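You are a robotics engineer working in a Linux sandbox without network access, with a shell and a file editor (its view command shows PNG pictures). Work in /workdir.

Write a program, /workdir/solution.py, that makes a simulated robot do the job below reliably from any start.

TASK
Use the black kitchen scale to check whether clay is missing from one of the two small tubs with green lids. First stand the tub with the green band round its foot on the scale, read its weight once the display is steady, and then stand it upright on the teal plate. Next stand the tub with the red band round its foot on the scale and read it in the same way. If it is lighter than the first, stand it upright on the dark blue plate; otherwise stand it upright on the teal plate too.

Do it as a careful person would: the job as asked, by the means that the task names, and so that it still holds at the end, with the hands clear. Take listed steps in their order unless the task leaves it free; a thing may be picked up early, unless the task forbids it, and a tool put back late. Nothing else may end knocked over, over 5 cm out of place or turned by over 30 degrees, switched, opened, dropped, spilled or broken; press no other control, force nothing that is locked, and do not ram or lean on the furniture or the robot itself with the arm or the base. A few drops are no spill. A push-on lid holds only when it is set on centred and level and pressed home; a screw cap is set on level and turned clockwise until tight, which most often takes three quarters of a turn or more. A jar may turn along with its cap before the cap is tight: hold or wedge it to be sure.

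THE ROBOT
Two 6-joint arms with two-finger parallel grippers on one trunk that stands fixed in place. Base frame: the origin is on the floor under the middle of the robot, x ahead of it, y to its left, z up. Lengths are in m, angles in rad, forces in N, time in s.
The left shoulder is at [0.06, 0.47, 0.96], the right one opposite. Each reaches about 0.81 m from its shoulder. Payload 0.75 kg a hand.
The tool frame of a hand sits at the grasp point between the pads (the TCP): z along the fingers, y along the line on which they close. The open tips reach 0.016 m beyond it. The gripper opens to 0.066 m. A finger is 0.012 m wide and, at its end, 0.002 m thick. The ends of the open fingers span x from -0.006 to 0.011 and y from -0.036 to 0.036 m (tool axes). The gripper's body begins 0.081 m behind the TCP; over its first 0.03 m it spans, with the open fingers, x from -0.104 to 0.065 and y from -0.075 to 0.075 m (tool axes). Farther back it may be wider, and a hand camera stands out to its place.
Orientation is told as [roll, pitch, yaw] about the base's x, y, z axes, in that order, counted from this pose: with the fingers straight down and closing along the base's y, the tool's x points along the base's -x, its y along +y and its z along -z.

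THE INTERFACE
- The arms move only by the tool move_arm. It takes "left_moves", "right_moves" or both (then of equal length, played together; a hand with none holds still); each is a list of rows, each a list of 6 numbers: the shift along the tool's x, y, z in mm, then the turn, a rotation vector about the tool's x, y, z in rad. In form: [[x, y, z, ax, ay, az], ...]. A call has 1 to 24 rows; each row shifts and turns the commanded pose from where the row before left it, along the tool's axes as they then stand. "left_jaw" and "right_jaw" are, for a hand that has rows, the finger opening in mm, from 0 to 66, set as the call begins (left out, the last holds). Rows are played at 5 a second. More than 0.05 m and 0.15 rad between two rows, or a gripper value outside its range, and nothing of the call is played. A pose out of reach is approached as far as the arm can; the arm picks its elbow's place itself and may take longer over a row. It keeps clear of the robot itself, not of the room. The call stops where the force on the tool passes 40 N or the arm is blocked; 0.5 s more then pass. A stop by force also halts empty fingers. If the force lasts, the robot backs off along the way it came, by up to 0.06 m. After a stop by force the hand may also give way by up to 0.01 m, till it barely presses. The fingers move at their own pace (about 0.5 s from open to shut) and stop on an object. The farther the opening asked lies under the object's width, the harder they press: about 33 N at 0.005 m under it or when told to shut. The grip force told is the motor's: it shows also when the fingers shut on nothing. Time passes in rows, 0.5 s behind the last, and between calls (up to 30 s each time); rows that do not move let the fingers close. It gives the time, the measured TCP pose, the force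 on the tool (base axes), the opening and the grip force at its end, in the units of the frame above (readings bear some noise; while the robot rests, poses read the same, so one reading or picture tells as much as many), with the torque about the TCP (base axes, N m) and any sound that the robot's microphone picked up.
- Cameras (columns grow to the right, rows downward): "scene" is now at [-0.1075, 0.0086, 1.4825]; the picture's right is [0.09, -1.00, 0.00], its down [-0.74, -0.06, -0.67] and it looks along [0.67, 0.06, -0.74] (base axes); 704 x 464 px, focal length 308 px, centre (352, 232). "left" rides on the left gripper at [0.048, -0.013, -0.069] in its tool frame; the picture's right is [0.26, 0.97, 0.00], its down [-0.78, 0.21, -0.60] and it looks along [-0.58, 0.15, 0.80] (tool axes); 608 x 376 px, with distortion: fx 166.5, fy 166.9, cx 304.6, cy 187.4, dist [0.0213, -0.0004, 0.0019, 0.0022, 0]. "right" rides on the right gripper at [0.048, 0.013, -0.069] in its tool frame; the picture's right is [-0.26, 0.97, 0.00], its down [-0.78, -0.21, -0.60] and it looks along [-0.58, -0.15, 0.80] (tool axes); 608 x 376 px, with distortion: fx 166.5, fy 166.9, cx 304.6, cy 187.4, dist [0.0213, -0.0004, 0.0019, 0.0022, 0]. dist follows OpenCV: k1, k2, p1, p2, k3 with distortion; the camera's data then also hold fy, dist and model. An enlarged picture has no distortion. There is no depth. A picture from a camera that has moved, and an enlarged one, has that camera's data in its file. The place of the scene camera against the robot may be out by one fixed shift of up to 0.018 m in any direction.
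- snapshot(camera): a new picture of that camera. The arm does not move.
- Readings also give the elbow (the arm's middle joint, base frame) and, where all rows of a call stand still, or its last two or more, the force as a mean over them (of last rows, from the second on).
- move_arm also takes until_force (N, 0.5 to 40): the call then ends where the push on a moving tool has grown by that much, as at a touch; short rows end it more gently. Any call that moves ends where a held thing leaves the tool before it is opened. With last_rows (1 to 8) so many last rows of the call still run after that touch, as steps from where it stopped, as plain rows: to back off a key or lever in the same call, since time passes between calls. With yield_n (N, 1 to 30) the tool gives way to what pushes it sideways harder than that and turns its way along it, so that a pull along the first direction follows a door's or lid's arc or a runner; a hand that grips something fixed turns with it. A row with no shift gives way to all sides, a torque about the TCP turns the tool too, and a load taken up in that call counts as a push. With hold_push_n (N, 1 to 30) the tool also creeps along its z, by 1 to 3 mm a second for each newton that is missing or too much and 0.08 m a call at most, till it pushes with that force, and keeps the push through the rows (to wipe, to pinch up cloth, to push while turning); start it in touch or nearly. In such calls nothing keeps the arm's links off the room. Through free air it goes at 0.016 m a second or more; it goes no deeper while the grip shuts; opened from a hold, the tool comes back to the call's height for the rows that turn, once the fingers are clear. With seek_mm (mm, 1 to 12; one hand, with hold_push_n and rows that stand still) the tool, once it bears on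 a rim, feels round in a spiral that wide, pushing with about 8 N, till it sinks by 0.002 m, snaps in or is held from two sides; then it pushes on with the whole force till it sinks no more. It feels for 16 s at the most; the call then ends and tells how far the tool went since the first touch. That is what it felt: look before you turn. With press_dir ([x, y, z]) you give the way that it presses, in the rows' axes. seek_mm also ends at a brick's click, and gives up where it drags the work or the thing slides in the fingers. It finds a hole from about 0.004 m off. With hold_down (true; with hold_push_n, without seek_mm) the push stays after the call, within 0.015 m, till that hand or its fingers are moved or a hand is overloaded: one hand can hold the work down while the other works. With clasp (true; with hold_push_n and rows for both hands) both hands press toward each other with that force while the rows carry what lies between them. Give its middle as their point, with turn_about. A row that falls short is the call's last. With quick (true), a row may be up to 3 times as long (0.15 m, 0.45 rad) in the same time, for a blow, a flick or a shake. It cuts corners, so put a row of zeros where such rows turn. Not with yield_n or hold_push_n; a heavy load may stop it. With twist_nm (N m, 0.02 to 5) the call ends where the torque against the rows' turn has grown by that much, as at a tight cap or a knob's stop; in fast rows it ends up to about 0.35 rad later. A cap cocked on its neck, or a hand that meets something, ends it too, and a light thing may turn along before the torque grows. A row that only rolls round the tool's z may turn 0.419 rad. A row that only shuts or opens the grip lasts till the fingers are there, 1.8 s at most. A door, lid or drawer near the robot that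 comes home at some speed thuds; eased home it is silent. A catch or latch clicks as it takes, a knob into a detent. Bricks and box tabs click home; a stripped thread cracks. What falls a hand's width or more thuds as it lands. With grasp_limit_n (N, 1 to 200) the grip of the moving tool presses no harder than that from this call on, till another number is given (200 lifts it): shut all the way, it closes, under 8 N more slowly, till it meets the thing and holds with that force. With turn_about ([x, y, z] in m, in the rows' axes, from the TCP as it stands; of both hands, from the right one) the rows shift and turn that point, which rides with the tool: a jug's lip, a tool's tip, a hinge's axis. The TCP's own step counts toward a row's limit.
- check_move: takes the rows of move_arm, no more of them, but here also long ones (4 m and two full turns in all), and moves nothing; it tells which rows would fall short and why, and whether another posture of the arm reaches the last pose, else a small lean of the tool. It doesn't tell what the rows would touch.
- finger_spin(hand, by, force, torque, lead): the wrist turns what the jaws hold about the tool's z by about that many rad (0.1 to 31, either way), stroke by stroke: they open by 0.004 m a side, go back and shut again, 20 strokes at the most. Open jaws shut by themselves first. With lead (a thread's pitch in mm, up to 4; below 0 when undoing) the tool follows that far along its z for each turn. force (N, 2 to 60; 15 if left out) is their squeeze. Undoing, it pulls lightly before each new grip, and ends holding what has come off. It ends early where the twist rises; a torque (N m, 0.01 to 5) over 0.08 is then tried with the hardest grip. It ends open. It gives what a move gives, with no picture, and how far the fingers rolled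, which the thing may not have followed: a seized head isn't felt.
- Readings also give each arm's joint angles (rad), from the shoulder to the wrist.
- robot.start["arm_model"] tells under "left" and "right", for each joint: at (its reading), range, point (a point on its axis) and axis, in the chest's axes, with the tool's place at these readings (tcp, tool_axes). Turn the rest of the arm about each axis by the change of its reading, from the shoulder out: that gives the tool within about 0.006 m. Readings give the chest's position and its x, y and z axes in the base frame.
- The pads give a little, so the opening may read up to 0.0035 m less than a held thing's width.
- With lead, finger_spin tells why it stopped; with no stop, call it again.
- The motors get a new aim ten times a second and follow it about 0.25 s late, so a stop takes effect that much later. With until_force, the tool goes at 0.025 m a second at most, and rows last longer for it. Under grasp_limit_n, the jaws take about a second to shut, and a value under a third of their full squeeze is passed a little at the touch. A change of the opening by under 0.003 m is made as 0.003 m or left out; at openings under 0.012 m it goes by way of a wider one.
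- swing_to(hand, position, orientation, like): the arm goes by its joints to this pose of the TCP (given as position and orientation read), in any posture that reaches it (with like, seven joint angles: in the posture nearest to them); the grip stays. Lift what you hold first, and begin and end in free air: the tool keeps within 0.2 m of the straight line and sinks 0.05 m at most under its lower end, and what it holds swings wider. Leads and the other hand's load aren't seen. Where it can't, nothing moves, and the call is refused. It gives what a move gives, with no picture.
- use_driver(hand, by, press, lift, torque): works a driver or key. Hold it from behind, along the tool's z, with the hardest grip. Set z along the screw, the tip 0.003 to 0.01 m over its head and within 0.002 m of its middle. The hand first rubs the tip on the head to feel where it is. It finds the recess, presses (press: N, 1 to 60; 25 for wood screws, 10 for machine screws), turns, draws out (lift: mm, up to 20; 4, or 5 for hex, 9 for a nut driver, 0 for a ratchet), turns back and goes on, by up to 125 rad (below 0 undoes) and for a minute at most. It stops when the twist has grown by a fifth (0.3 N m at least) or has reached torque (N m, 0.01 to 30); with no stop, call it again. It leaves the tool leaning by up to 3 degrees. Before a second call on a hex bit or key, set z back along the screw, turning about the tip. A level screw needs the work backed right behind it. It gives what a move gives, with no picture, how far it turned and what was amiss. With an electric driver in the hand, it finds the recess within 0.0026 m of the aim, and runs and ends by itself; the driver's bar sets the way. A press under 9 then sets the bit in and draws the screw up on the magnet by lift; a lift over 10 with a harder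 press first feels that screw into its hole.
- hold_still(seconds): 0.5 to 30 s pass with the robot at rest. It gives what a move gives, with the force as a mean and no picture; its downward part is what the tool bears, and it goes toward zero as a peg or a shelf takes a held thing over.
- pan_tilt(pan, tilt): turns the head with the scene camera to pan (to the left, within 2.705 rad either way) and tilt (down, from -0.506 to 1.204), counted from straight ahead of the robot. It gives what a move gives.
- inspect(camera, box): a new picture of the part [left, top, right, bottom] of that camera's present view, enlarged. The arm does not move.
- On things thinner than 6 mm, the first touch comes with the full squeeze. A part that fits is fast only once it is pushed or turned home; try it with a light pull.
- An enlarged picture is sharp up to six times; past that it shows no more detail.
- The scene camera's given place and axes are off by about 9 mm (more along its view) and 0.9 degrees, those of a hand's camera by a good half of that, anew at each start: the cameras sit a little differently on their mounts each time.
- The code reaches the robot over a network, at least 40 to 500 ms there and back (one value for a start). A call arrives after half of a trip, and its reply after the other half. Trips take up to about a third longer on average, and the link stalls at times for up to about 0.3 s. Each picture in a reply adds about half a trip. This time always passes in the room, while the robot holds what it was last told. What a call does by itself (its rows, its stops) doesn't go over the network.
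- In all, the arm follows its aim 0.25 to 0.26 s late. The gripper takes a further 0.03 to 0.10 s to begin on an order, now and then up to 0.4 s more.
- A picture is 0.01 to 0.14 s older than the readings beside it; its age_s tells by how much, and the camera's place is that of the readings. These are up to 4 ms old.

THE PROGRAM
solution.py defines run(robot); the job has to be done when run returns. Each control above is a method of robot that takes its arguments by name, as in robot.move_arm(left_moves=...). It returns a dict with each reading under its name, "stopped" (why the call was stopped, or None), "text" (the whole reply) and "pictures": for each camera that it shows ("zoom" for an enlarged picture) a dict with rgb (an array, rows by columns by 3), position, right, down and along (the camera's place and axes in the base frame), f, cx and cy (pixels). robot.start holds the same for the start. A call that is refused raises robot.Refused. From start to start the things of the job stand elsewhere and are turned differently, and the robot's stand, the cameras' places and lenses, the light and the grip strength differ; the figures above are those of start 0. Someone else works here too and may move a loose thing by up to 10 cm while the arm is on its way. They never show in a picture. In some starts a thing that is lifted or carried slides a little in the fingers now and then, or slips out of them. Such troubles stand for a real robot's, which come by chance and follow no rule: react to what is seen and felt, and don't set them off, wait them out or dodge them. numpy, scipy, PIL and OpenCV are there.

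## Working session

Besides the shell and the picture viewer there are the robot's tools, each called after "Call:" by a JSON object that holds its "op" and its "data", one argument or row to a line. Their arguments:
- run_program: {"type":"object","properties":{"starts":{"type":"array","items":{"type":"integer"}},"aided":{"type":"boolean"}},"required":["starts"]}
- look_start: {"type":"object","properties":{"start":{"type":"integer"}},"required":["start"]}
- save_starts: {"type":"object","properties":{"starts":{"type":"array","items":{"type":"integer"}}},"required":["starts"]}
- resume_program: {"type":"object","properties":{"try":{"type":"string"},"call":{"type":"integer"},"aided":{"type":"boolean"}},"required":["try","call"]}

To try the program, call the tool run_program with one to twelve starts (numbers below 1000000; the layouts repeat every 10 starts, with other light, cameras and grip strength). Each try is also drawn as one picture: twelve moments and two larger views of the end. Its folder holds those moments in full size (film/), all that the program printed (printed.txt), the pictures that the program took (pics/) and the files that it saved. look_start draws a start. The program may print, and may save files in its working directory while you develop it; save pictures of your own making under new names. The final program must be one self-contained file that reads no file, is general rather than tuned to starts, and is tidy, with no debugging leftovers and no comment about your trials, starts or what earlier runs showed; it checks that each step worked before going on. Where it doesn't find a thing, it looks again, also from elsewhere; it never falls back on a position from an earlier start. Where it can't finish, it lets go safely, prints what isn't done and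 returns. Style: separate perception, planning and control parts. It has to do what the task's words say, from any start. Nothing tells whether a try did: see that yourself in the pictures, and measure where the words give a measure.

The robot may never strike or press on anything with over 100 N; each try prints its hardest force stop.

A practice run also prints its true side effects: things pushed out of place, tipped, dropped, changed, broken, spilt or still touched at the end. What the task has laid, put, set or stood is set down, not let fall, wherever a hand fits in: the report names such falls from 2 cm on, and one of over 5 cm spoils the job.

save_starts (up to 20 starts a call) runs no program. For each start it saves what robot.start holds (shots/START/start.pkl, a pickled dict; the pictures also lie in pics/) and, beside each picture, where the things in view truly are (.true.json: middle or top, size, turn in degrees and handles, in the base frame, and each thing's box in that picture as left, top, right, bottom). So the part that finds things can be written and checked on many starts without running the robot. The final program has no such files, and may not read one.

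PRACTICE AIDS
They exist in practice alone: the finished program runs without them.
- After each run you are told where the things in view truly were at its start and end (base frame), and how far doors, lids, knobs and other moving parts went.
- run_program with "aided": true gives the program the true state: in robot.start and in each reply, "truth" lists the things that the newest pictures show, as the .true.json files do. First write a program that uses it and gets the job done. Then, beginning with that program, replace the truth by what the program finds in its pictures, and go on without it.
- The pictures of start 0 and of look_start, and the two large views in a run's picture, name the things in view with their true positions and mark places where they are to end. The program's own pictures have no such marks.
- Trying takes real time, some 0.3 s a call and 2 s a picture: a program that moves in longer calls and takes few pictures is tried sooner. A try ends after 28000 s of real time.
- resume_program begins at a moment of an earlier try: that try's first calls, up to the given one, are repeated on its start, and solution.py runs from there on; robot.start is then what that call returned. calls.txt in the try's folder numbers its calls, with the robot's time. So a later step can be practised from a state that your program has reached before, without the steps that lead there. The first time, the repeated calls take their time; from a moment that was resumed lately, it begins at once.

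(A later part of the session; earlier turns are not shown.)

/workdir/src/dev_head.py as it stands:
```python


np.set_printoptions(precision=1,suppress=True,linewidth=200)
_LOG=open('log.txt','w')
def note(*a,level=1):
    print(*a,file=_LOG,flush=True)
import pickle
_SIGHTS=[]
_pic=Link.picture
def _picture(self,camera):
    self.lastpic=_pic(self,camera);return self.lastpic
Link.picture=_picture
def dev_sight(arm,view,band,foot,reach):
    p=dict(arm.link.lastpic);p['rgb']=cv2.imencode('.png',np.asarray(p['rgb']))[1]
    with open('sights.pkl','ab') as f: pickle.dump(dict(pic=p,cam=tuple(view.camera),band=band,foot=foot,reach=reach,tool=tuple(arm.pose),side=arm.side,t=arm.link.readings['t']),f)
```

View /tmp/a.png

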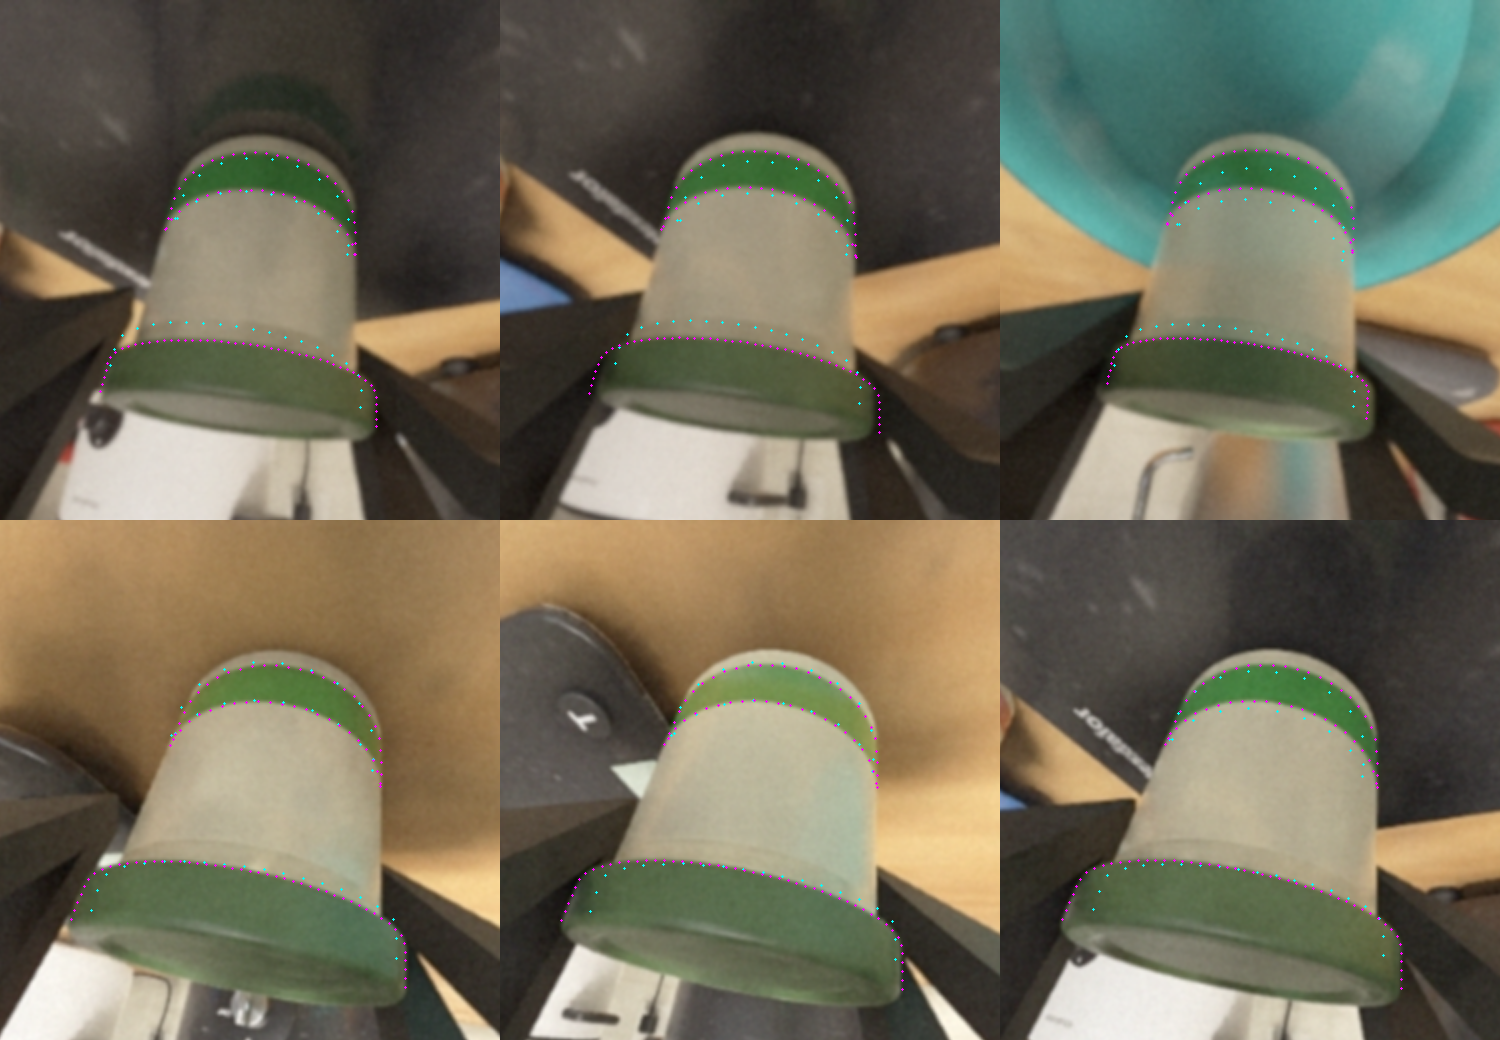

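```bash
cd /workdir; ls; ls runs; wc -l src/* tools/*; cat tools/build.sh; cat src/p1_perception.py
```

```text
pics
runs
shots
solution.py
src
start0
tools
002_start0
003_start0
004_start0
005_start1
006_start1
006_start13
006_start16
006_start18
006_start2
006_start3
006_start4
006_start5
006_start6
006_start7
006_start8
006_start9
007_start0
008_start1
008_start2
008_start3
009_start1
009_start10
009_start4
009_start5
009_start6
009_start7
009_start8
009_start9
   45 src/dev_a.py
   10 src/dev_b.py
   15 src/dev_head.py
  399 src/p1_perception.py
   50 src/p1b_lookout.py
   68 src/p2_planning.py
  331 src/p3_control.py
   21 tools/brief.py
    6 tools/build.sh
   62 tools/devlib.py
   17 tools/glyphs.py
   15 tools/mont.py
   23 tools/pic.py
   31 tools/replay.py
 1093 total
#!/bin/bash
# dev build: build.sh [extra tail]; final build: build.sh final
cd /workdir
if [ "$1" = final ]; then cat src/p1_perception.py src/p1b_lookout.py src/p2_planning.py src/p3_control.py | grep -v '#D$' > solution.py
else cat src/p1_perception.py src/p1b_lookout.py src/p2_planning.py src/p3_control.py src/dev_head.py $1 > solution.py; fi
python3 -c "import ast;ast.parse(open('/workdir/solution.py').read())"
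"""Weigh two tubs of clay on a kitchen scale and stand them on the plates that their weights call for.

Perception fits the outlines of the known things to pictures, planning picks an arm and its
poses, and control moves the arms and checks every step.  Lengths are in m, angles in rad.
"""
from collections import namedtuple

import cv2
import numpy as np
from scipy.ndimage import find_objects, label, map_coordinates
from scipy.optimize import least_squares
from scipy.spatial.transform import Rotation

UP = np.array([0.0, 0.0, 1.0])


def turn(vector):
    """The matrix of a rotation vector."""
    return Rotation.from_rotvec(vector).as_matrix()


def unit(vector):
    return vector / np.linalg.norm(vector)


def heading(yaw):
    return np.array([np.cos(yaw), np.sin(yaw), 0.0])


def level_distance(a, b):
    return float(np.hypot(a[0] - b[0], a[1] - b[1]))


def arc(radius, height, start=0.0, end=2 * np.pi, count=49):
    angles = np.linspace(start, end, count)
    return np.column_stack([radius * np.cos(angles), radius * np.sin(angles), np.full(count, height)])


def grid(centre, reach, step):
    """Points that fill a box; reach is its half size along x, y and z."""
    axes = [c + step * np.arange(-round(r / step), round(r / step) + 1) for c, r in zip(centre, reach)]
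    return np.stack(np.meshgrid(*axes), -1).reshape(-1, 3)


# ======================================================================================
# Perception
# ======================================================================================

# The things' shapes, each from the middle of its foot.
LID_RADIUS, LID_HEIGHT = 0.0311, 0.056
LID_RINGS = ((LID_RADIUS, 0.0521), (LID_RADIUS, 0.0596))  # radius, height
BAND_RADIUS, BAND_HEIGHT = 0.0257, 0.011
BAND_RINGS = ((0.0255, 0.0060), (0.0259, 0.0163))
PLATE_RADIUS, PLATE_RIM, PLATE_FLOOR = 0.09, 0.018, 0.005
SCALE_HALF, SCALE_CORNER, SCALE_TOP = np.array([0.085, 0.11]), 0.016, 0.018
PAN_MIDDLE = np.array([0.0, 0.018, SCALE_TOP])  # the scale's x runs along the display's text
DISPLAY_MIDDLE, DISPLAY_HALF = np.array([0.0, -0.0867, SCALE_TOP]), np.array([0.0301, 0.0122])
FINGER_OUTLINE = np.array([[14.7, 47.2, -14], [8.05, 35.5, 16], [8.0, 33.5, 16], [-1.9, 33.5, 16],
                           [-13.2, 36.4, -18]]) / 1000  # of an open finger, in tool axes

WORK_AREA_MIDDLE, WORK_AREA_REACH = np.array([0.47, 0.0, 0.9]), (0.27, 0.7, 0)  # a counter of usual height

# Ranges of hue (degrees), saturation and value.
COLOURS = {
    "green": ((68, 150), (0.16, 1), (0.10, 1)),
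    "red": ((-25, 19), (0.45, 1), (0.15, 1)),
    "teal": ((155, 197), (0.25, 1), (0.15, 1)),
    "blue": ((200, 245), (0.28, 1), (0.15, 1)),
    "wood": ((18, 55), (0.28, 1), (0.25, 1)),
    "pale": ((0, 360), (0, 0.28), (0.45, 1)),
    "black": ((0, 360), (0, 0.45), (0, 0.42)),
}
# The display's signs: 12 rows of 8 cells, from 0 (blank) to 9 (ink).
GLYPHS = {
    "0": "036886302797787259611695694004877830038778300388783003887830038769400486596116952797797203688620",
    "1": "026883004799830066578300212783000027830000278300002783000027830000278300003783005778977567787776",
    "2": "136886414898898468611596332014870000168500015872002687300269730026862000587211117988888668888886",
    "3": "036887413898898468511696231004870001278400278841002688620001158733100388785114875897789514788751",
    "4": "000278400015994000378841016768410374484016614841473048407732585279889997455579740000484100004740",
    "5": "488888845976666358410000684111006877874169988984454126970000038722100387784116965987898314788630",
    "6": "025787411698798348721474684000007843552079888983796326967840038768400387586215872797788402688741",
    "7": "788888876777789711111585000038720001684100148610002784000148720001685100027840000388300003872000",
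    "9": "136886204897897279512685783004877830048769622697489888971366548701000486574127844887897214788520",
    "g": "158863764885579769400487783002877820028778300387696116973798768702453387232003874885478414788741",
}
# For each colour, a measure that falls at the edge of a thing of that colour.
EDGE_MEASURES = {
    "green": lambda r, g, b: g - np.maximum(r, b),
    "red": lambda r, g, b: r - g,
    "teal": lambda r, g, b: np.minimum(g, b) - r,
    "blue": lambda r, g, b: b - r,
    "pale": lambda r, g, b: g,
    "black": lambda r, g, b: b - r,
    "finger": lambda r, g, b: -np.maximum(r, np.maximum(g, b)),
}


class Pose(namedtuple("Pose", "position axes")):
    """A place and the matrix whose columns are the axes there."""

    def to_outer(self, points):
        return self.position + points @ self.axes.T

    def to_inner(self, points):
        return (points - self.position) @ self.axes

    def carry(self, inner):
        """The outer pose of a pose that is given in this one's axes."""
        return Pose(self.to_outer(inner.position), self.axes @ inner.axes)

    def inverse(self):
        return Pose(-self.position @ self.axes, self.axes.T)

    def nudged(self, change):
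        return Pose(self.position + change[:3], turn(change[3:]) @ self.axes)


def camera_pose(picture):
    return Pose(np.array(picture["position"], float),
                np.column_stack([picture["right"], picture["down"], picture["along"]]).astype(float))


class View:
    """A picture with its camera."""

    def __init__(self, picture, camera=None):
        self.camera = camera or camera_pose(picture)
        self.focal = np.array([picture["f"], picture.get("fy") or picture["f"]], float)
        self.centre = np.array([picture["cx"], picture["cy"]], float) - 0.5
        self.distortion = np.zeros(5) if picture.get("dist") is None else np.array(picture["dist"], float)
        self.rgb = cv2.GaussianBlur(np.asarray(picture["rgb"], np.float32)[..., :3] / 255, (0, 0), 0.7)
        self.size = np.array(self.rgb.shape[1::-1])
        self.hsv = cv2.cvtColor(self.rgb, cv2.COLOR_RGB2HSV)
        self.masks = {}

    def project(self, points):
        local = self.camera.to_inner(points)
        depth = np.maximum(local[..., 2], 1e-3)
        x, y = np.clip(local[..., 0] / depth, -4, 4), np.clip(local[..., 1] / depth, -4, 4)
        k1, k2, p1, p2, k3 = self.distortion[:5]
        rr = x * x + y * y
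        gain = 1 + rr * (k1 + rr * (k2 + rr * k3))
        bent = np.stack([x * gain + 2 * p1 * x * y + p2 * (rr + 2 * x * x),
                         y * gain + 2 * p2 * x * y + p1 * (rr + 2 * y * y)], -1)
        return self.centre + self.focal * bent

    def mask(self, colour):
        if colour not in self.masks:
            (hue_low, hue_high), saturations, values = COLOURS[colour]
            hue, saturation, value = np.moveaxis(self.hsv, 2, 0)
            inside = (((hue - hue_low) % 360 <= hue_high - hue_low) & (saturation >= saturations[0])
                      & (saturation <= saturations[1]) & (value >= values[0]) & (value <= values[1]))
            self.masks[colour] = inside.astype(np.float32)
        return self.masks[colour]

    def measure(self, colour):
        return EDGE_MEASURES[colour](*np.moveaxis(self.rgb, 2, 0))

    def shows(self, colour, points):
        """How much of that colour there is at each point, from 0 to 1."""
        return sample(self.mask(colour), self.project(points))


def sample(image, pixels, outside=0.0):
    return map_coordinates(image, [pixels[..., 1], pixels[..., 0]], order=1, cval=outside)


def best_match(view, places, yaws, probes):
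    """The upright pose at which the probes (colour, weight, points) score highest, and that score."""
    cos, sin = np.cos(yaws)[:, None], np.sin(yaws)[:, None]
    scores = np.zeros(len(places))
    for colour, weight, points in probes:
        x, y, z = points.T
        turned = np.stack([cos * x - sin * y, sin * x + cos * y, np.zeros_like(cos) + z], -1)
        scores += weight * view.shows(colour, places[:, None] + turned).mean(1)
    if not len(scores):
        return None, 0.0
    best = np.argmax(scores)
    return Pose(places[best], turn(UP * yaws[best])), scores[best]


def spread_along(view, pose, line, count):
    """Points spread evenly along an outline as the view shows it, and the outward normals there."""
    pixels = view.project(pose.to_outer(line))
    steps = np.diff(pixels, axis=0)
    lengths = np.linalg.norm(steps, axis=1) + 1e-9
    ends = np.concatenate([[0], np.cumsum(lengths)])
    marks = (np.arange(count) + 0.5) / count * ends[-1]
    index = np.searchsorted(ends, marks) - 1
    points = line[index] + ((marks - ends[index]) / lengths[index])[:, None] * np.diff(line, axis=0)[index]
    sense = np.sign(cv2.contourArea(pixels.astype(np.float32), oriented=True))
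    return points, sense * (steps / lengths[:, None])[index][:, ::-1] * [1, -1]


def snap_to_edges(measure, pixels, normals, reach):
    """Where the measure falls most steeply along each normal, and by how much it falls there."""
    offsets = np.arange(-reach - 1.5, reach + 1.51, 0.5)
    profiles = sample(measure, pixels[:, None] + offsets[:, None] * normals[:, None], np.nan)
    falls = np.nan_to_num(profiles[:, :-4] - profiles[:, 4:])
    best = 1 + np.argmax(falls[:, 1:-1], axis=1)
    before, peak, after = (falls[np.arange(len(best)), best + shift] for shift in (-1, 0, 1))
    fraction = np.clip(0.5 * (before - after) / np.minimum(before - 2 * peak + after, -1e-9), -1, 1)
    return pixels + (offsets[best + 2] + 0.5 * fraction)[:, None] * normals, peak


def fit_outlines(view, outlines, start, leeway, reach):
    """Move a pose until the thing's outlines lie on the picture's edges.

    outlines(view, pose) lists (colour, line) pairs, leeway tells how far each of the pose's six
    numbers is likely to be out, and reach how many pixels off the edges may lie at first.
    Gives the pose and, for each outline, the share of it that has an edge under it.
    """
    change = np.zeros(6)
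    measures = {colour: view.measure(colour) for colour, _ in outlines(view, start)}
    for span in (reach, reach, max(reach / 2, 3), 3, 2):
        pose, found = start.nudged(change), []
        for colour, line in outlines(view, pose):
            points, normals = spread_along(view, pose, line, 60)
            edges, fall = snap_to_edges(measures[colour], view.project(pose.to_outer(points)), normals, span)
            weights = np.clip((fall - 0.012) / 0.025, 0, 1)
            found.append((points, normals, edges, weights))
        points, normals, edges, weights = map(np.concatenate, zip(*found))

        def misses(trial):
            return ((view.project(start.nudged(trial).to_outer(points)) - edges) * normals).sum(1)

        change = least_squares(lambda trial: np.concatenate([weights * misses(trial) / (0.25 * span), trial / leeway]),
                               change, loss="cauchy", x_scale=leeway, max_nfev=15).x
    on_edge = (weights > 0.5) & (np.abs(misses(change)) < 1.3)
    return start.nudged(change), on_edge.reshape(len(found), -1).mean(1)


def silhouette(view, pose, points):
    """The closed line through those points of a convex body that make its outline."""
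    hull = cv2.convexHull(view.project(pose.to_outer(points)).astype(np.float32), returnPoints=False).ravel()
    return points[np.append(hull, hull[0])]


def pixels_per_metre(view, point):
    return view.focal[0] / max(view.camera.to_inner(point)[2], 0.05)


def calibrate_hand_camera(pictures, mount):
    """The camera's true pose on the hand, from pictures of the open fingers.

    The fingers stay dark in all the pictures while the background changes.  Gives None if they don't show.
    """
    view = View(dict(pictures[0], rgb=np.max([picture["rgb"] for picture in pictures], axis=0)), mount)
    lines = [FINGER_OUTLINE, FINGER_OUTLINE * [1, -1, 1]]
    hand = Pose(np.zeros(3), np.eye(3))
    points, normals = map(np.concatenate, zip(*(spread_along(view, hand, line, 30) for line in lines)))
    shifts = grid(np.zeros(3), (0.018, 0.012, 0.021), 0.0015)
    pixels, darkness = view.project(points + shifts[:, None]), view.measure("finger")
    contrast = sample(darkness, pixels - 3 * normals) - sample(darkness, pixels + 3 * normals)
    start = Pose(shifts[np.argmax(np.clip(contrast, -0.1, 0.15).mean(1))], np.eye(3))
    fingers, support = fit_outlines(view, lambda *_: [("finger", line) for line in lines], start,
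                                    np.array([0.01] * 3 + [0.015] * 3), 5)
    return fingers.inverse().carry(mount) if support.min() > 0.7 else None


def spot_tub(view, band, places):
    """The rough pose of the upright tub with that band, among the given places of its foot."""
    places = places[view.shows("green", places + UP * LID_HEIGHT) > 0.3]
    toward = view.camera.position - places
    lid = np.vstack([arc(LID_RADIUS, LID_HEIGHT, -1, 1, 5), [[0, y, LID_HEIGHT] for y in (-0.024, 0, 0.024)]])
    body = arc(0.027, 0.03, -0.8, 0.8, 3)
    probes = [("green", 1, lid), (band, 1, arc(BAND_RADIUS, BAND_HEIGHT, -1, 1, 5)),
              ("pale", 0.3, body), ("green", -0.7, body),
              ("green", -0.5, np.array([[0, -0.039, LID_HEIGHT], [0, 0.039, LID_HEIGHT], [-0.035, 0, 0.067]])),
              (band, -0.5, np.array([[0, -0.034, BAND_HEIGHT], [0, 0.034, BAND_HEIGHT], [0.027, 0, -0.002]]))]
    pose, score = best_match(view, places, np.arctan2(toward[:, 1], toward[:, 0]), probes)
    return pose if score > 0.7 else None


def near_side(view, pose, radius, height, share=1.0):
    """The part of a ring round a tub that faces the camera."""
    eye = pose.to_inner(view.camera.position)
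    middle, half = np.arctan2(eye[1], eye[0]), share * np.arccos(min(radius / np.hypot(eye[0], eye[1]), 0.9))
    return arc(radius, height, middle - half, middle + half, 15)


def fit_tub(view, band, start, tilt_leeway):
    """The exact pose of a tub that is about at start, or None."""
    def outlines(view, pose):
        eye = unit(pose.to_inner(view.camera.position) - UP * LID_HEIGHT)
        if eye[2] > 0.5:
            lid = silhouette(view, pose, np.vstack([arc(*ring) for ring in LID_RINGS]))
        else:  # seen from low down the lid's top mirrors the room, so its edge is left out
            lower, upper = (near_side(view, pose, *ring) for ring in LID_RINGS)
            lid = np.vstack([upper[:1], lower, upper[-1:]])
        lower, upper = (near_side(view, pose, *ring) for ring in BAND_RINGS)
        return [("green", lid), (band, np.vstack([lower, upper[::-1], lower[:1]]))]

    pose, support = fit_outlines(view, outlines, start, np.array([0.012] * 3 + [tilt_leeway] * 3),
                                 max(0.007 * pixels_per_metre(view, start.position), 3))
    has_band = view.shows(band, pose.to_outer(near_side(view, pose, BAND_RADIUS, BAND_HEIGHT, 0.8))).mean() > 0.3
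    return pose if has_band and support.min() > 0.25 and support.mean() > 0.45 else None


def spot_plate(view, colour, places):
    """The rough pose of the plate of that colour, among the given places of its foot."""
    rim = arc(0.08, PLATE_RIM, count=25)[1:]
    places = places[view.shows(colour, places[:, None] + rim[::4]).sum(1) > 1.5]
    probes = [(colour, 0.7, rim), (colour, 0.3, arc(0.045, PLATE_FLOOR, count=9)[1:]),
              (colour, -1.5, arc(0.1, PLATE_RIM, count=25)[1:])]
    pose, score = best_match(view, places, np.zeros(len(places)), probes)
    return pose if score > 0.3 else None


def fit_plate(view, colour, start):
    leeway = np.array([0.02, 0.02, 0.02, 0.005, 0.005, 0.005])
    pose, support = fit_outlines(view, lambda *_: [(colour, arc(PLATE_RADIUS, PLATE_RIM, count=73))], start, leeway,
                                 max(0.008 * pixels_per_metre(view, start.position), 3))
    return pose if support[0] > 0.3 else None


def rectangle(middle, half):
    return middle + np.array([[-1, -1, 0], [1, -1, 0], [1, 1, 0], [-1, 1, 0], [-1, -1, 0]]) * np.append(half, 0)


def frame(middle, half, count):
    """So many points along each side of a rectangle, away from its corners."""
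    corners = rectangle(middle, half)
    return np.vstack([np.linspace(a, b, count + 2)[1:-1] for a, b in zip(corners[:-1], corners[1:])])


def scale_border(margin, height):
    """Points along the scale's rounded border, that far outside it."""
    corners = rectangle(np.zeros(3), SCALE_HALF - SCALE_CORNER)[:4]
    return np.vstack([corner + arc(SCALE_CORNER + margin, height, (k + 2) * np.pi / 2, (k + 3) * np.pi / 2, 6)
                      for k, corner in enumerate(corners)])


def spot_scale(view, places, yaws):
    """The rough pose of the scale, among the given places of its foot and the given turns."""
    middle = arc(0.055, SCALE_TOP, count=7)[1:]
    places = places[view.shows("black", places[:, None] + middle).sum(1) > 3.5]
    places = places[view.shows("wood", places[:, None] + middle).sum(1) < 1]
    inside, outside = (frame(UP * SCALE_TOP / 2, SCALE_HALF + margin, 5) for margin in (-0.012, 0.018))
    display = DISPLAY_MIDDLE + np.array([[x, 0, 0] for x in np.linspace(-0.024, 0.024, 5)])
    probes = [("black", 1, inside), ("wood", -1, inside), ("wood", 1, outside), ("pale", 0.5, display)]
    pose, score = best_match(view, np.repeat(places, len(yaws), axis=0), np.tile(yaws, len(places)), probes)
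    return pose if score > 1.1 else None


def fit_scale(view, start):
    def outlines(view, pose):
        body = np.vstack([scale_border(-0.002, SCALE_TOP), scale_border(0, 0.014), scale_border(0, 0.004)])
        return [("black", silhouette(view, pose, body)), ("pale", rectangle(DISPLAY_MIDDLE, DISPLAY_HALF))]

    pose, support = fit_outlines(view, outlines, start, np.array([0.02, 0.02, 0.002, 0.005, 0.005, 0.2]),
                                 max(0.008 * pixels_per_metre(view, start.position), 3))
    return pose if support.max() > 0.3 else None


def yaw_of(pose):
    return np.arctan2(pose.axes[1, 0], pose.axes[0, 0])


def lean_of(pose):
    return np.arccos(np.clip(pose.axes[2, 2], -1, 1))


def display_ink(view, scale):
    """The scale's display as seen from straight ahead, from 0 (blank) to 1 (ink); or None."""
    probes = [(colour, 1, frame(DISPLAY_MIDDLE, DISPLAY_HALF + margin, 4))
              for colour, margin in (("pale", -0.002), ("black", 0.002))]
    places, yaws = grid(scale.position, (0.02, 0.02, 0), 0.002), yaw_of(scale) + np.linspace(-0.1, 0.1, 3)
    rough, _ = best_match(view, np.repeat(places, len(yaws), axis=0), np.tile(yaws, len(places)), probes)
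    pose, support = fit_outlines(view, lambda *_: [("pale", rectangle(DISPLAY_MIDDLE, DISPLAY_HALF))], rough,
                                 np.array([0.01, 0.01, 0.01, 0.02, 0.02, 0.1]), 6)
    if support[0] < 0.7:
        return None
    x, y = np.meshgrid(np.linspace(-1, 1, 232) * (DISPLAY_HALF[0] - 0.001), np.linspace(1, -1, 90) * (DISPLAY_HALF[1] - 0.001))
    grey = sample(view.rgb[..., 1], view.project(pose.to_outer(DISPLAY_MIDDLE + np.stack([x, y, 0 * x], -1))))
    darkest, blank = np.percentile(grey, [1, 75])
    return np.clip((blank - grey) / max(blank - darkest, 0.1), 0, 1)


def cut_glyphs(ink):
    """The signs on a display from left to right, each shrunk to 12 rows of 8 cells."""
    boxes = [box for box in find_objects(label(ink > 0.55)[0]) if ink[box].sum() > 60]
    glyphs = []
    for box in sorted(boxes, key=lambda box: box[1].start):
        height, width = ink[box].shape
        for part in np.array_split(ink[box], max(1, round(width / (0.75 * height))), axis=1):
            glyphs.append(cv2.resize(part, (8, 12), interpolation=cv2.INTER_AREA).ravel())
    return glyphs


def read_grams(view, scale):
    """The number on the scale's display, or None unless it clearly shows digits and a g."""
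    ink = display_ink(view, scale)
    text = ""
    for glyph in [] if ink is None else cut_glyphs(ink):
        likeness, sign = max((np.corrcoef(glyph, [int(cell) for cell in cells])[0, 1], sign)
                             for sign, cells in GLYPHS.items())
        text += sign if likeness > 0.85 else "?"
    return int(text[:-1]) if text.endswith("g") and text[:-1].isdigit() else None
```

```bash
cd /workdir; cat src/p1b_lookout.py src/p2_planning.py
```

```text
class Lookout:
    """Finds things with the scene camera: roughly in the whole view, then exactly in an enlarged one."""

    def __init__(self, link):
        self.link = link
        self.view = None
        self.counter_height = WORK_AREA_MIDDLE[2]

    def refresh(self):
        self.view = View(self.link.picture("scene"))

    def enlarged(self, point, radius):
        share = np.clip(2 * radius * pixels_per_metre(self.view, point) / self.view.size[1], 1 / 6, 1)
        half = share * self.view.size / 2
        middle = np.clip(self.view.project(point), half, self.view.size - half)
        return View(self.link.enlarged("scene", np.round([*(middle - half), *(middle + half)])))

    def places(self, step, near=None):
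        """Places on the counter: round a thing's last pose, or else all over the work area."""
        middle, reach = (WORK_AREA_MIDDLE, WORK_AREA_REACH) if near is None else (near.position, (0.13, 0.13, 0))
        return grid([middle[0], middle[1], self.counter_height], reach, step)

    def plate(self, colour, near=None):
        rough = spot_plate(self.view, colour, self.places(0.005, near))
        return rough and fit_plate(self.enlarged(rough.position, 0.125), colour, rough)

    def scale(self, near=None):
        yaws = np.linspace(-np.pi, np.pi, 48) if near is None else yaw_of(near) + np.linspace(-0.7, 0.7, 15)
        rough = spot_scale(self.view, self.places(0.008, near), yaws)
        return rough and fit_scale(self.view, rough)

    def tub(self, band):
        """The tub with that band, if it stands on the counter, on a plate or on the scale."""
        places = np.vstack([self.places(0.004) + UP * rise for rise in (0, SCALE_TOP / 2, SCALE_TOP)])
        for _ in range(4):  # the band shows well only when enlarged, so every lid is tried
            lid = spot_tub(self.view, band, places)
            if lid is None:
                break
            view = self.enlarged(lid.to_outer(UP * 0.03), 0.075)
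            rough = spot_tub(view, band, grid(lid.position, (0.03, 0.03, 0.01), 0.0025))
            tub = rough and fit_tub(view, band, rough, 0.04)
            if tub is not None:
                return tub
            places = places[np.linalg.norm((places - lid.position)[:, :2], axis=1) > 0.045]
        return None

    def grams(self, scale):
        return read_grams(self.enlarged(scale.to_outer(DISPLAY_MIDDLE), 0.04), scale)


# ======================================================================================
# Planning
# ======================================================================================

SHOULDERS = {"left": np.array([0.06, 0.47, 0.96]), "right": np.array([0.06, -0.47, 0.96])}
FINGERS_DOWN = np.diag([-1.0, 1.0, -1.0])
HAND_LENGTH = 0.2  # from the wrist to the grasp point
EASY_REACH, FULL_REACH = 0.555, 0.59  # from the shoulder to the wrist
TILTS = np.radians([36, 40, 44, 48])  # of the fingers, forward from straight down
LID_IN_HAND = np.array([-0.001, 0.0, -0.014])  # the fingers gape widest behind their tips
# The hand's stops on its way to a grip: how far behind and above it, and the error allowed (along, across, up).
APPROACH = (((0.085, 0.055), (0.030, 0.030, 0.030)),
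            ((0.045, 0.015), (0.012, 0.005, 0.009)),
            ((0.022, 0.004), (0.008, 0.002, 0.008)),
            ((0.010, 0.000), (0.006, 0.002, 0.006)),
            ((0.000, 0.000), (0.0025, 0.002, 0.005)))
CARRY_HEIGHT = 0.04  # of a tub's foot over the counter: clear of rims, yet low


def hand_axes(yaw, tilt):
    return Rotation.from_euler("ZY", [yaw, -tilt]).as_matrix() @ FINGERS_DOWN


def bearing(side, point):
    """The direction from a shoulder to a point."""
    offset = point - SHOULDERS[side]
    return np.arctan2(offset[1], offset[0])


def rest_pose(side, tilt=0.6, height=1.08):
    """A pose out of the scene camera's way."""
    yaw = 0.3 * np.sign(SHOULDERS[side][1])
    return Pose(np.append((SHOULDERS[side] + 0.24 * heading(yaw))[:2], height), hand_axes(yaw, tilt))


def grip_pose(lid, yaw, tilt, behind=0.0, above=0.0):
    """The hand's pose when it holds a lid that is at the given point, or is still short of it."""
    axes = hand_axes(yaw, tilt)
    return Pose(lid - axes @ LID_IN_HAND - behind * heading(yaw) + above * UP, axes)


def stretch(side, foot, tilt):
    """How far from the shoulder the wrist is when the hand carries a tub over that place."""
    hand = grip_pose(foot + UP * (LID_HEIGHT + 0.025), bearing(side, foot), tilt)
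    return np.linalg.norm(hand.to_outer(-HAND_LENGTH * UP) - SHOULDERS[side])


def plan_carry(source, target):
    """The arm and the least tilt with which both places are in reach, or None."""
    for limit in (EASY_REACH, FULL_REACH):
        for tilt in TILTS if limit == EASY_REACH else TILTS[-1:]:
            need, side = min((max(stretch(side, source, tilt), stretch(side, target, tilt)), side) for side in SHOULDERS)
            if need <= limit:
                return side, tilt
    return None


def rows_between(start, goal, step):
    """Rows that lead straight from one pose to another, in steps of that length at most."""
    shift = goal.position - start.position
    spin = Rotation.from_matrix(start.axes.T @ goal.axes).as_rotvec()
    if np.linalg.norm(spin) < 0.02:
        spin = np.zeros(3)
    count = int(np.ceil(max(np.linalg.norm(shift) / step, np.linalg.norm(spin) / min(4 * step, 0.12), 1)))
    return [[*map(float, 1000 * shift @ start.axes @ turn(spin * k / count) / count), *map(float, spin / count)]
            for k in range(count)]
```

```bash
cd /workdir; cat src/p3_control.py; cat src/dev_head.py src/dev_b.py
```

```text
# ======================================================================================
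# Control
# ======================================================================================

OPEN_JAW = 66
GRIP_FORCE = 15
ATTEMPTS = 7


class Setback(Exception):
    """A step didn't work; it may be tried again after a fresh look."""


class Stuck(Exception):
    """The job can't be finished."""


class Link:
    """The robot's controls and its newest readings."""

    def __init__(self, robot):
        self.robot = robot
        self.readings = robot.start

    def move(self, **orders):
        self.readings = self.robot.move_arm(**orders)
        return self.readings["stopped"]

    def wait(self, seconds):
        self.readings = self.robot.hold_still(seconds=seconds)

    def turn_head(self, pan, tilt):
        self.readings = self.robot.pan_tilt(pan=pan, tilt=tilt)

    def picture(self, camera):
        return self.robot.snapshot(camera=camera)["pictures"][camera]

    def enlarged(self, camera, box):
        return self.robot.inspect(camera=camera, box=[int(edge) for edge in box])["pictures"]["zoom"]


class Arm:
    """One arm with its gripper and hand camera."""

    def __init__(self, link, side):
        self.link, self.side = link, side
        self.first_picture = link.robot.start["pictures"].get(side) or link.picture(side)
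        self.mount = self.pose.inverse().carry(camera_pose(self.first_picture))
        self.landmarks = []  # places by the scene camera, each with what this arm's own measure adds to it
        self.held = None  # the held tub's pose in tool axes

    def reading(self, name):
        return self.link.readings[f"{self.side}_{name}"]

    @property
    def pose(self):
        axes = Rotation.from_euler("xyz", self.reading("orientation")).as_matrix() @ FINGERS_DOWN
        return Pose(np.array(self.reading("position"), float), axes)

    def from_scene(self, point):
        """A place that the scene camera gave, as this arm measures it."""
        if not self.landmarks:
            return point
        return point + min(reversed(self.landmarks), key=lambda mark: round(level_distance(mark[0], point), 1))[1]

    def play(self, rows, jaw=None, **limits):
        for first in range(0, len(rows), 24):
            orders = {f"{self.side}_moves": rows[first:first + 24], **limits}
            if jaw is not None:
                orders[f"{self.side}_jaw"] = jaw
            stopped = self.link.move(**orders)
            if stopped:
                note('STOPPED',stopped,self.link.readings['text'])  #D
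                raise Setback(f"the {self.side} arm was stopped: {stopped}")

    def go(self, goal, step=0.03, within=None):
        """Move to a pose.  The soft joints leave a lag, which is made up until it is within the given length."""
        for _ in range(1 if within is None else 4):
            self.play(rows_between(self.pose, goal, step))
            note('   go',self.side,(self.pose.position-goal.position)*1000,self.reading('ft_force'),self.reading('finger_gap'))  #D
            if within is None or np.linalg.norm(goal.position - self.pose.position) < within:
                break

    def shift(self, offset, step=0.015, within=None):
        self.go(Pose(self.pose.position + offset, self.pose.axes), step, within)

    def view(self):
        return View(self.link.picture(self.side), self.pose.carry(self.mount))

    def calibrate(self):
        """Find how the camera truly sits on the hand, from the open fingers against changing backgrounds."""
        pictures = [self.first_picture]
        for tilt, height in ((0.0, 1.12), (0.6, 1.08), (1.2, 1.18), (0.3, 1.15)):
            self.play(rows_between(self.pose, rest_pose(self.side, tilt, height), 0.04), jaw=OPEN_JAW)
            pictures.append(self.link.picture(self.side))
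            found = len(pictures) > 2 and calibrate_hand_camera(pictures, self.mount)
            if found:
                self.mount = found
                return
        raise Stuck(f"the {self.side} camera doesn't show the fingers")

    def sight_tub(self, band, foot, reach):
        """The pose of the tub whose foot is expected at that place, by the hand camera; or None."""
        view = self.view()
        rough = spot_tub(view, band, grid(foot, (reach, reach, reach), max(reach / 10, 0.002)))
        dev_sight(self, view, band, foot, reach)  #D
        return rough and fit_tub(view, band, rough, 0.1)

    def close_in(self, band, foot, tilt):
        """Bring the open fingers round a tub's lid, looking at every stop.  Gives the tub's pose."""
        lid = foot + UP * LID_HEIGHT
        yaw = bearing(self.side, lid)
        self.go(grip_pose(lid, yaw, tilt, 0.11, 0.11), 0.04)
        reach = 0.04
        for stop, allowed in APPROACH:
            for _ in range(5):
                self.go(grip_pose(lid, yaw, tilt, *stop), 0.012)
                tub = self.sight_tub(band, lid - UP * LID_HEIGHT, reach)
                if tub is None:
                    raise Setback(f"the {band}-banded tub isn't where it was")
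                lid, reach = tub.to_outer(UP * LID_HEIGHT), 0.016
                miss = (grip_pose(lid, yaw, tilt, *stop).position - self.pose.position) @ turn(UP * yaw)
                note('stop',stop,'miss',miss*1000,'lid',lid*1000,'axis',np.degrees(tub.axes[:,2]@turn(UP*yaw))[:2])  #D
                if np.all(np.abs(miss) < allowed):
                    break
            else:
                raise Setback("the hand doesn't line up with the tub")
        return tub

    def pick(self, band, seen, tilt):
        """Grip the tub whose foot the scene camera has seen at that place."""
        tub = self.close_in(band, self.from_scene(seen), tilt)
        self.landmarks.append((seen, tub.to_outer(UP * LID_HEIGHT) - UP * LID_HEIGHT - seen))
        self.held = self.pose.inverse().carry(tub)
        self.play([[0.0] * 6] * 5, jaw=0, grasp_limit_n=GRIP_FORCE)
        note('grip',self.reading('finger_gap'),self.reading('grasp_force'),'offset',self.landmarks[-1][1]*1000)  #D
        self.check_grip()

    def grips(self):
        return self.held is not None and 0.048 < self.reading("finger_gap") < 0.0645

    def check_grip(self):
        if not self.grips():
            raise Setback("the tub isn't in the fingers")

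    def check_hold(self, band):
        """Look how the tub sits in the fingers now."""
        self.check_grip()
        tub = self.sight_tub(band, self.foot(), 0.02)
        note('hold',tub and (self.pose.to_inner(tub.to_outer(UP*LID_HEIGHT))*1000,np.degrees(tub.axes[:,2]@turn(UP*bearing(self.side,tub.position)))[:2]),self.reading('finger_gap'))  #D
        if tub is not None:
            self.held = self.pose.inverse().carry(tub)

    def foot(self):
        return self.pose.to_outer(self.held.position)

    def bring_foot(self, foot, tilt, within=None):
        """Move the held tub's foot to a place, in short legs that keep it level."""
        start = self.foot()
        legs = int(np.ceil(max(np.linalg.norm(foot - start) / 0.1, 1)))
        for leg, place in enumerate(np.linspace(start, foot, legs + 1)[1:], 1):
            axes = hand_axes(bearing(self.side, place), tilt)
            self.go(Pose(place - axes @ self.held.position, axes), 0.015, within if leg == legs else None)
            self.check_grip()

    def lower(self, surface):
        """Lower the held tub until it stands on a surface that is about at the given height."""
        trail = []
        for _ in range(int(max(self.foot()[2] - surface, 0) / 0.003) + 14):
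            self.shift(-0.003 * UP)
            trail.append((self.foot()[2], self.reading("ft_force")[2]))
            note('down',round((trail[-1][0]-surface)*1000,1),self.reading('ft_force'),self.reading('finger_gap'))  #D
            for steps, highest, growth in ((2, 0.007, 1.5), (6, np.inf, 9)):
                if len(trail) > steps and trail[-1][0] - surface < highest:
                    sunk, grown = np.subtract(trail[-1], trail[-1 - steps]) * [-1, 1]
                    if sunk < 0.0022 and grown > growth:
                        self.shift(0.003 * (steps + 1) * UP)
                        return
        raise Setback("the tub doesn't come to rest")

    def let_go(self):
        """Open the fingers and draw back level, so that they clear the lid."""
        before = self.pose
        self.held = None
        self.play([[0.0] * 6] * 3, jaw=OPEN_JAW)
        note('opened',(self.pose.position-before.position)*1000,self.reading('ft_force'))  #D
        back = -heading(bearing(self.side, before.position))
        self.go(Pose(before.position + 0.055 * back + 0.006 * UP, before.axes), 0.011)

    def rest(self):
        """Rise clear of the things on the counter and leave the scene camera's view."""
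        rest = rest_pose(self.side)
        if level_distance(self.pose.position, rest.position) > 0.03:
            rise = max(rest.position[2] - 0.02 - self.pose.position[2], 0)
            self.shift(rise * UP - 0.03 * heading(bearing(self.side, self.pose.position)), 0.03)
        self.go(rest, 0.04)


class Job:
    """The steps of the job, each checked and repeated if need be."""

    HEAD_TURNS = ((0.0, 0.85), (0.35, 0.8), (-0.35, 0.8), (0.0, 0.65))

    def __init__(self, robot):
        self.link = Link(robot)
        self.lookout = Lookout(self.link)
        self.arms = {side: Arm(self.link, side) for side in SHOULDERS}
        self.stands = {}  # the last seen poses of the scale and the plates

    def search(self, name, find):
        """Find a thing in the newest picture, or else with the head turned other ways."""
        found = find()
        for head_turn in self.HEAD_TURNS:
            if found is not None:
                break
            note('SEARCH',name)  #D
            self.link.turn_head(*head_turn)
            self.lookout.refresh()
            found = find()
        if found is None:
            raise Stuck(f"the {name} can't be found")
        return found

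    def see_stand(self, name, near=None):
        pose = self.lookout.scale(near) if name == "scale" else self.lookout.plate(name, near)
        if pose is not None:
            self.stands[name] = pose
        return pose

    def find_stand(self, name):
        return self.search(name if name == "scale" else f"{name} plate", lambda: self.see_stand(name))

    def spot_on(self, name):
        """Where a tub's foot belongs on the scale or on a plate."""
        if name == "scale":
            return self.stands[name].to_outer(PAN_MIDDLE)
        return self.stands[name].position + UP * PLATE_FLOOR

    def prepare(self):
        for arm in self.arms.values():
            arm.calibrate()
        self.lookout.refresh()
        self.lookout.counter_height = np.mean([self.find_stand(name).position[2] for name in ("teal", "blue")])

    def carry(self, arm, tilt, band, source, name):
        """Carry a tub to the scale or a plate and set it down."""
        arm.pick(band, source, tilt)
        counter = arm.from_scene(source)[2] - (source[2] - self.lookout.counter_height)
        level = np.array([1.0, 1.0, 0.0])
        arm.bring_foot(arm.foot() * level + UP * (counter + CARRY_HEIGHT), tilt, 0.005)
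        arm.check_hold(band)
        for _ in range(3):
            spot = self.spot_on(name)
            arm.bring_foot(arm.from_scene(spot) * level + UP * (counter + CARRY_HEIGHT), tilt)
            self.lookout.refresh()
            if self.see_stand(name, self.stands[name]) is None:
                note('NOT SEEN',name)  #D
                raise Setback("the place for the tub is out of sight")
            note('target again',(self.spot_on(name)-spot)*1000)  #D
            if level_distance(self.spot_on(name), spot) < 0.012:
                break
        arm.check_hold(band)
        spot = arm.from_scene(spot)
        arm.bring_foot(spot + 0.012 * UP, tilt, 0.004)
        arm.lower(spot[2])
        note('set at',(arm.foot()-spot)*1000)  #D
        arm.let_go()

    def recover(self, arm, tilt, source):
        """After a setback: put a tub that is still held back where it was, and let go."""
        try:
            if arm.grips():
                spot = arm.from_scene(source)
                arm.bring_foot(np.append(spot[:2], max(arm.foot()[2], spot[2] + 0.012)), tilt)
                arm.lower(spot[2])
        except Setback as setback:
            print(f"While putting the tub back, {setback}.")
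        arm.let_go()

    def stand(self, band, name):
        """See to it that a tub stands upright on the scale or on a plate."""
        for _ in range(ATTEMPTS):
            self.lookout.refresh()
            tub = self.search(f"{band}-banded tub", lambda: self.lookout.tub(band))
            self.find_stand(name)
            spot = self.spot_on(name)
            note('====',band,name,'tub',tub.position*1000,'to spot',(tub.position-spot)*1000,'lean',np.degrees(lean_of(tub)).round(1),'t',self.link.readings['t'])  #D
            if level_distance(tub.position, spot) < 0.025 and lean_of(tub) < 0.15:
                return
            plan = plan_carry(tub.position, spot)
            if plan is None:
                raise Stuck(f"the {band}-banded tub or its place is out of reach")
            arm, tilt = self.arms[plan[0]], plan[1]
            try:
                self.carry(arm, tilt, band, tub.position, name)
            except Setback as setback:
                print(f"Looking again, because {setback}.")
                note('SETBACK',setback)  #D
                self.recover(arm, tilt, tub.position)
            arm.rest()
        raise Stuck(f"the {band}-banded tub doesn't get to its place")

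    def weigh(self, band):
        """Stand a tub on the scale and read the display once it has shown the same three times running."""
        for _ in range(3):
            self.stand(band, "scale")
            readings = []
            for _ in range(8):
                self.link.wait(1.0)
                readings.append(self.lookout.grams(self.stands["scale"]))
                note('grams',readings)  #D
                if readings[-1] and readings[-3:] == [readings[-1]] * 3:
                    print(f"The {band}-banded tub weighs {readings[-1]} g.")
                    return readings[-1]
        raise Stuck("the display shows no steady weight")

    def do(self):
        self.prepare()
        first = self.weigh("green")
        self.stand("green", "teal")
        second = self.weigh("red")
        self.stand("red", "blue" if second < first else "teal")


def run(robot):
    try:
        Job(robot).do()
    except (Stuck, Setback) as trouble:
        print(f"Not done: {trouble}.")


np.set_printoptions(precision=1,suppress=True,linewidth=200)
_LOG=open('log.txt','w')
def note(*a,level=1):
    print(*a,file=_LOG,flush=True)
import pickle
_SIGHTS=[]
_pic=Link.picture
def _picture(self,camera):
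    self.lastpic=_pic(self,camera);return self.lastpic
Link.picture=_picture
def dev_sight(arm,view,band,foot,reach):
    p=dict(arm.link.lastpic);p['rgb']=cv2.imencode('.png',np.asarray(p['rgb']))[1]
    with open('sights.pkl','ab') as f: pickle.dump(dict(pic=p,cam=tuple(view.camera),band=band,foot=foot,reach=reach,tool=tuple(arm.pose),side=arm.side,t=arm.link.readings['t']),f)


_old=Lookout.grams
def _g(self,scale):
    v=self.enlarged(scale.to_outer(DISPLAY_MIDDLE), 0.04)
    k=display_ink(v,scale);self.n=getattr(self,'n',0)+1
    if k is not None: cv2.imwrite(f'ink{self.n:02d}.png',(255*k).astype(np.uint8))
    r=read_grams(v,scale)
    return r if r is not None else 88
Lookout.grams=_g
```

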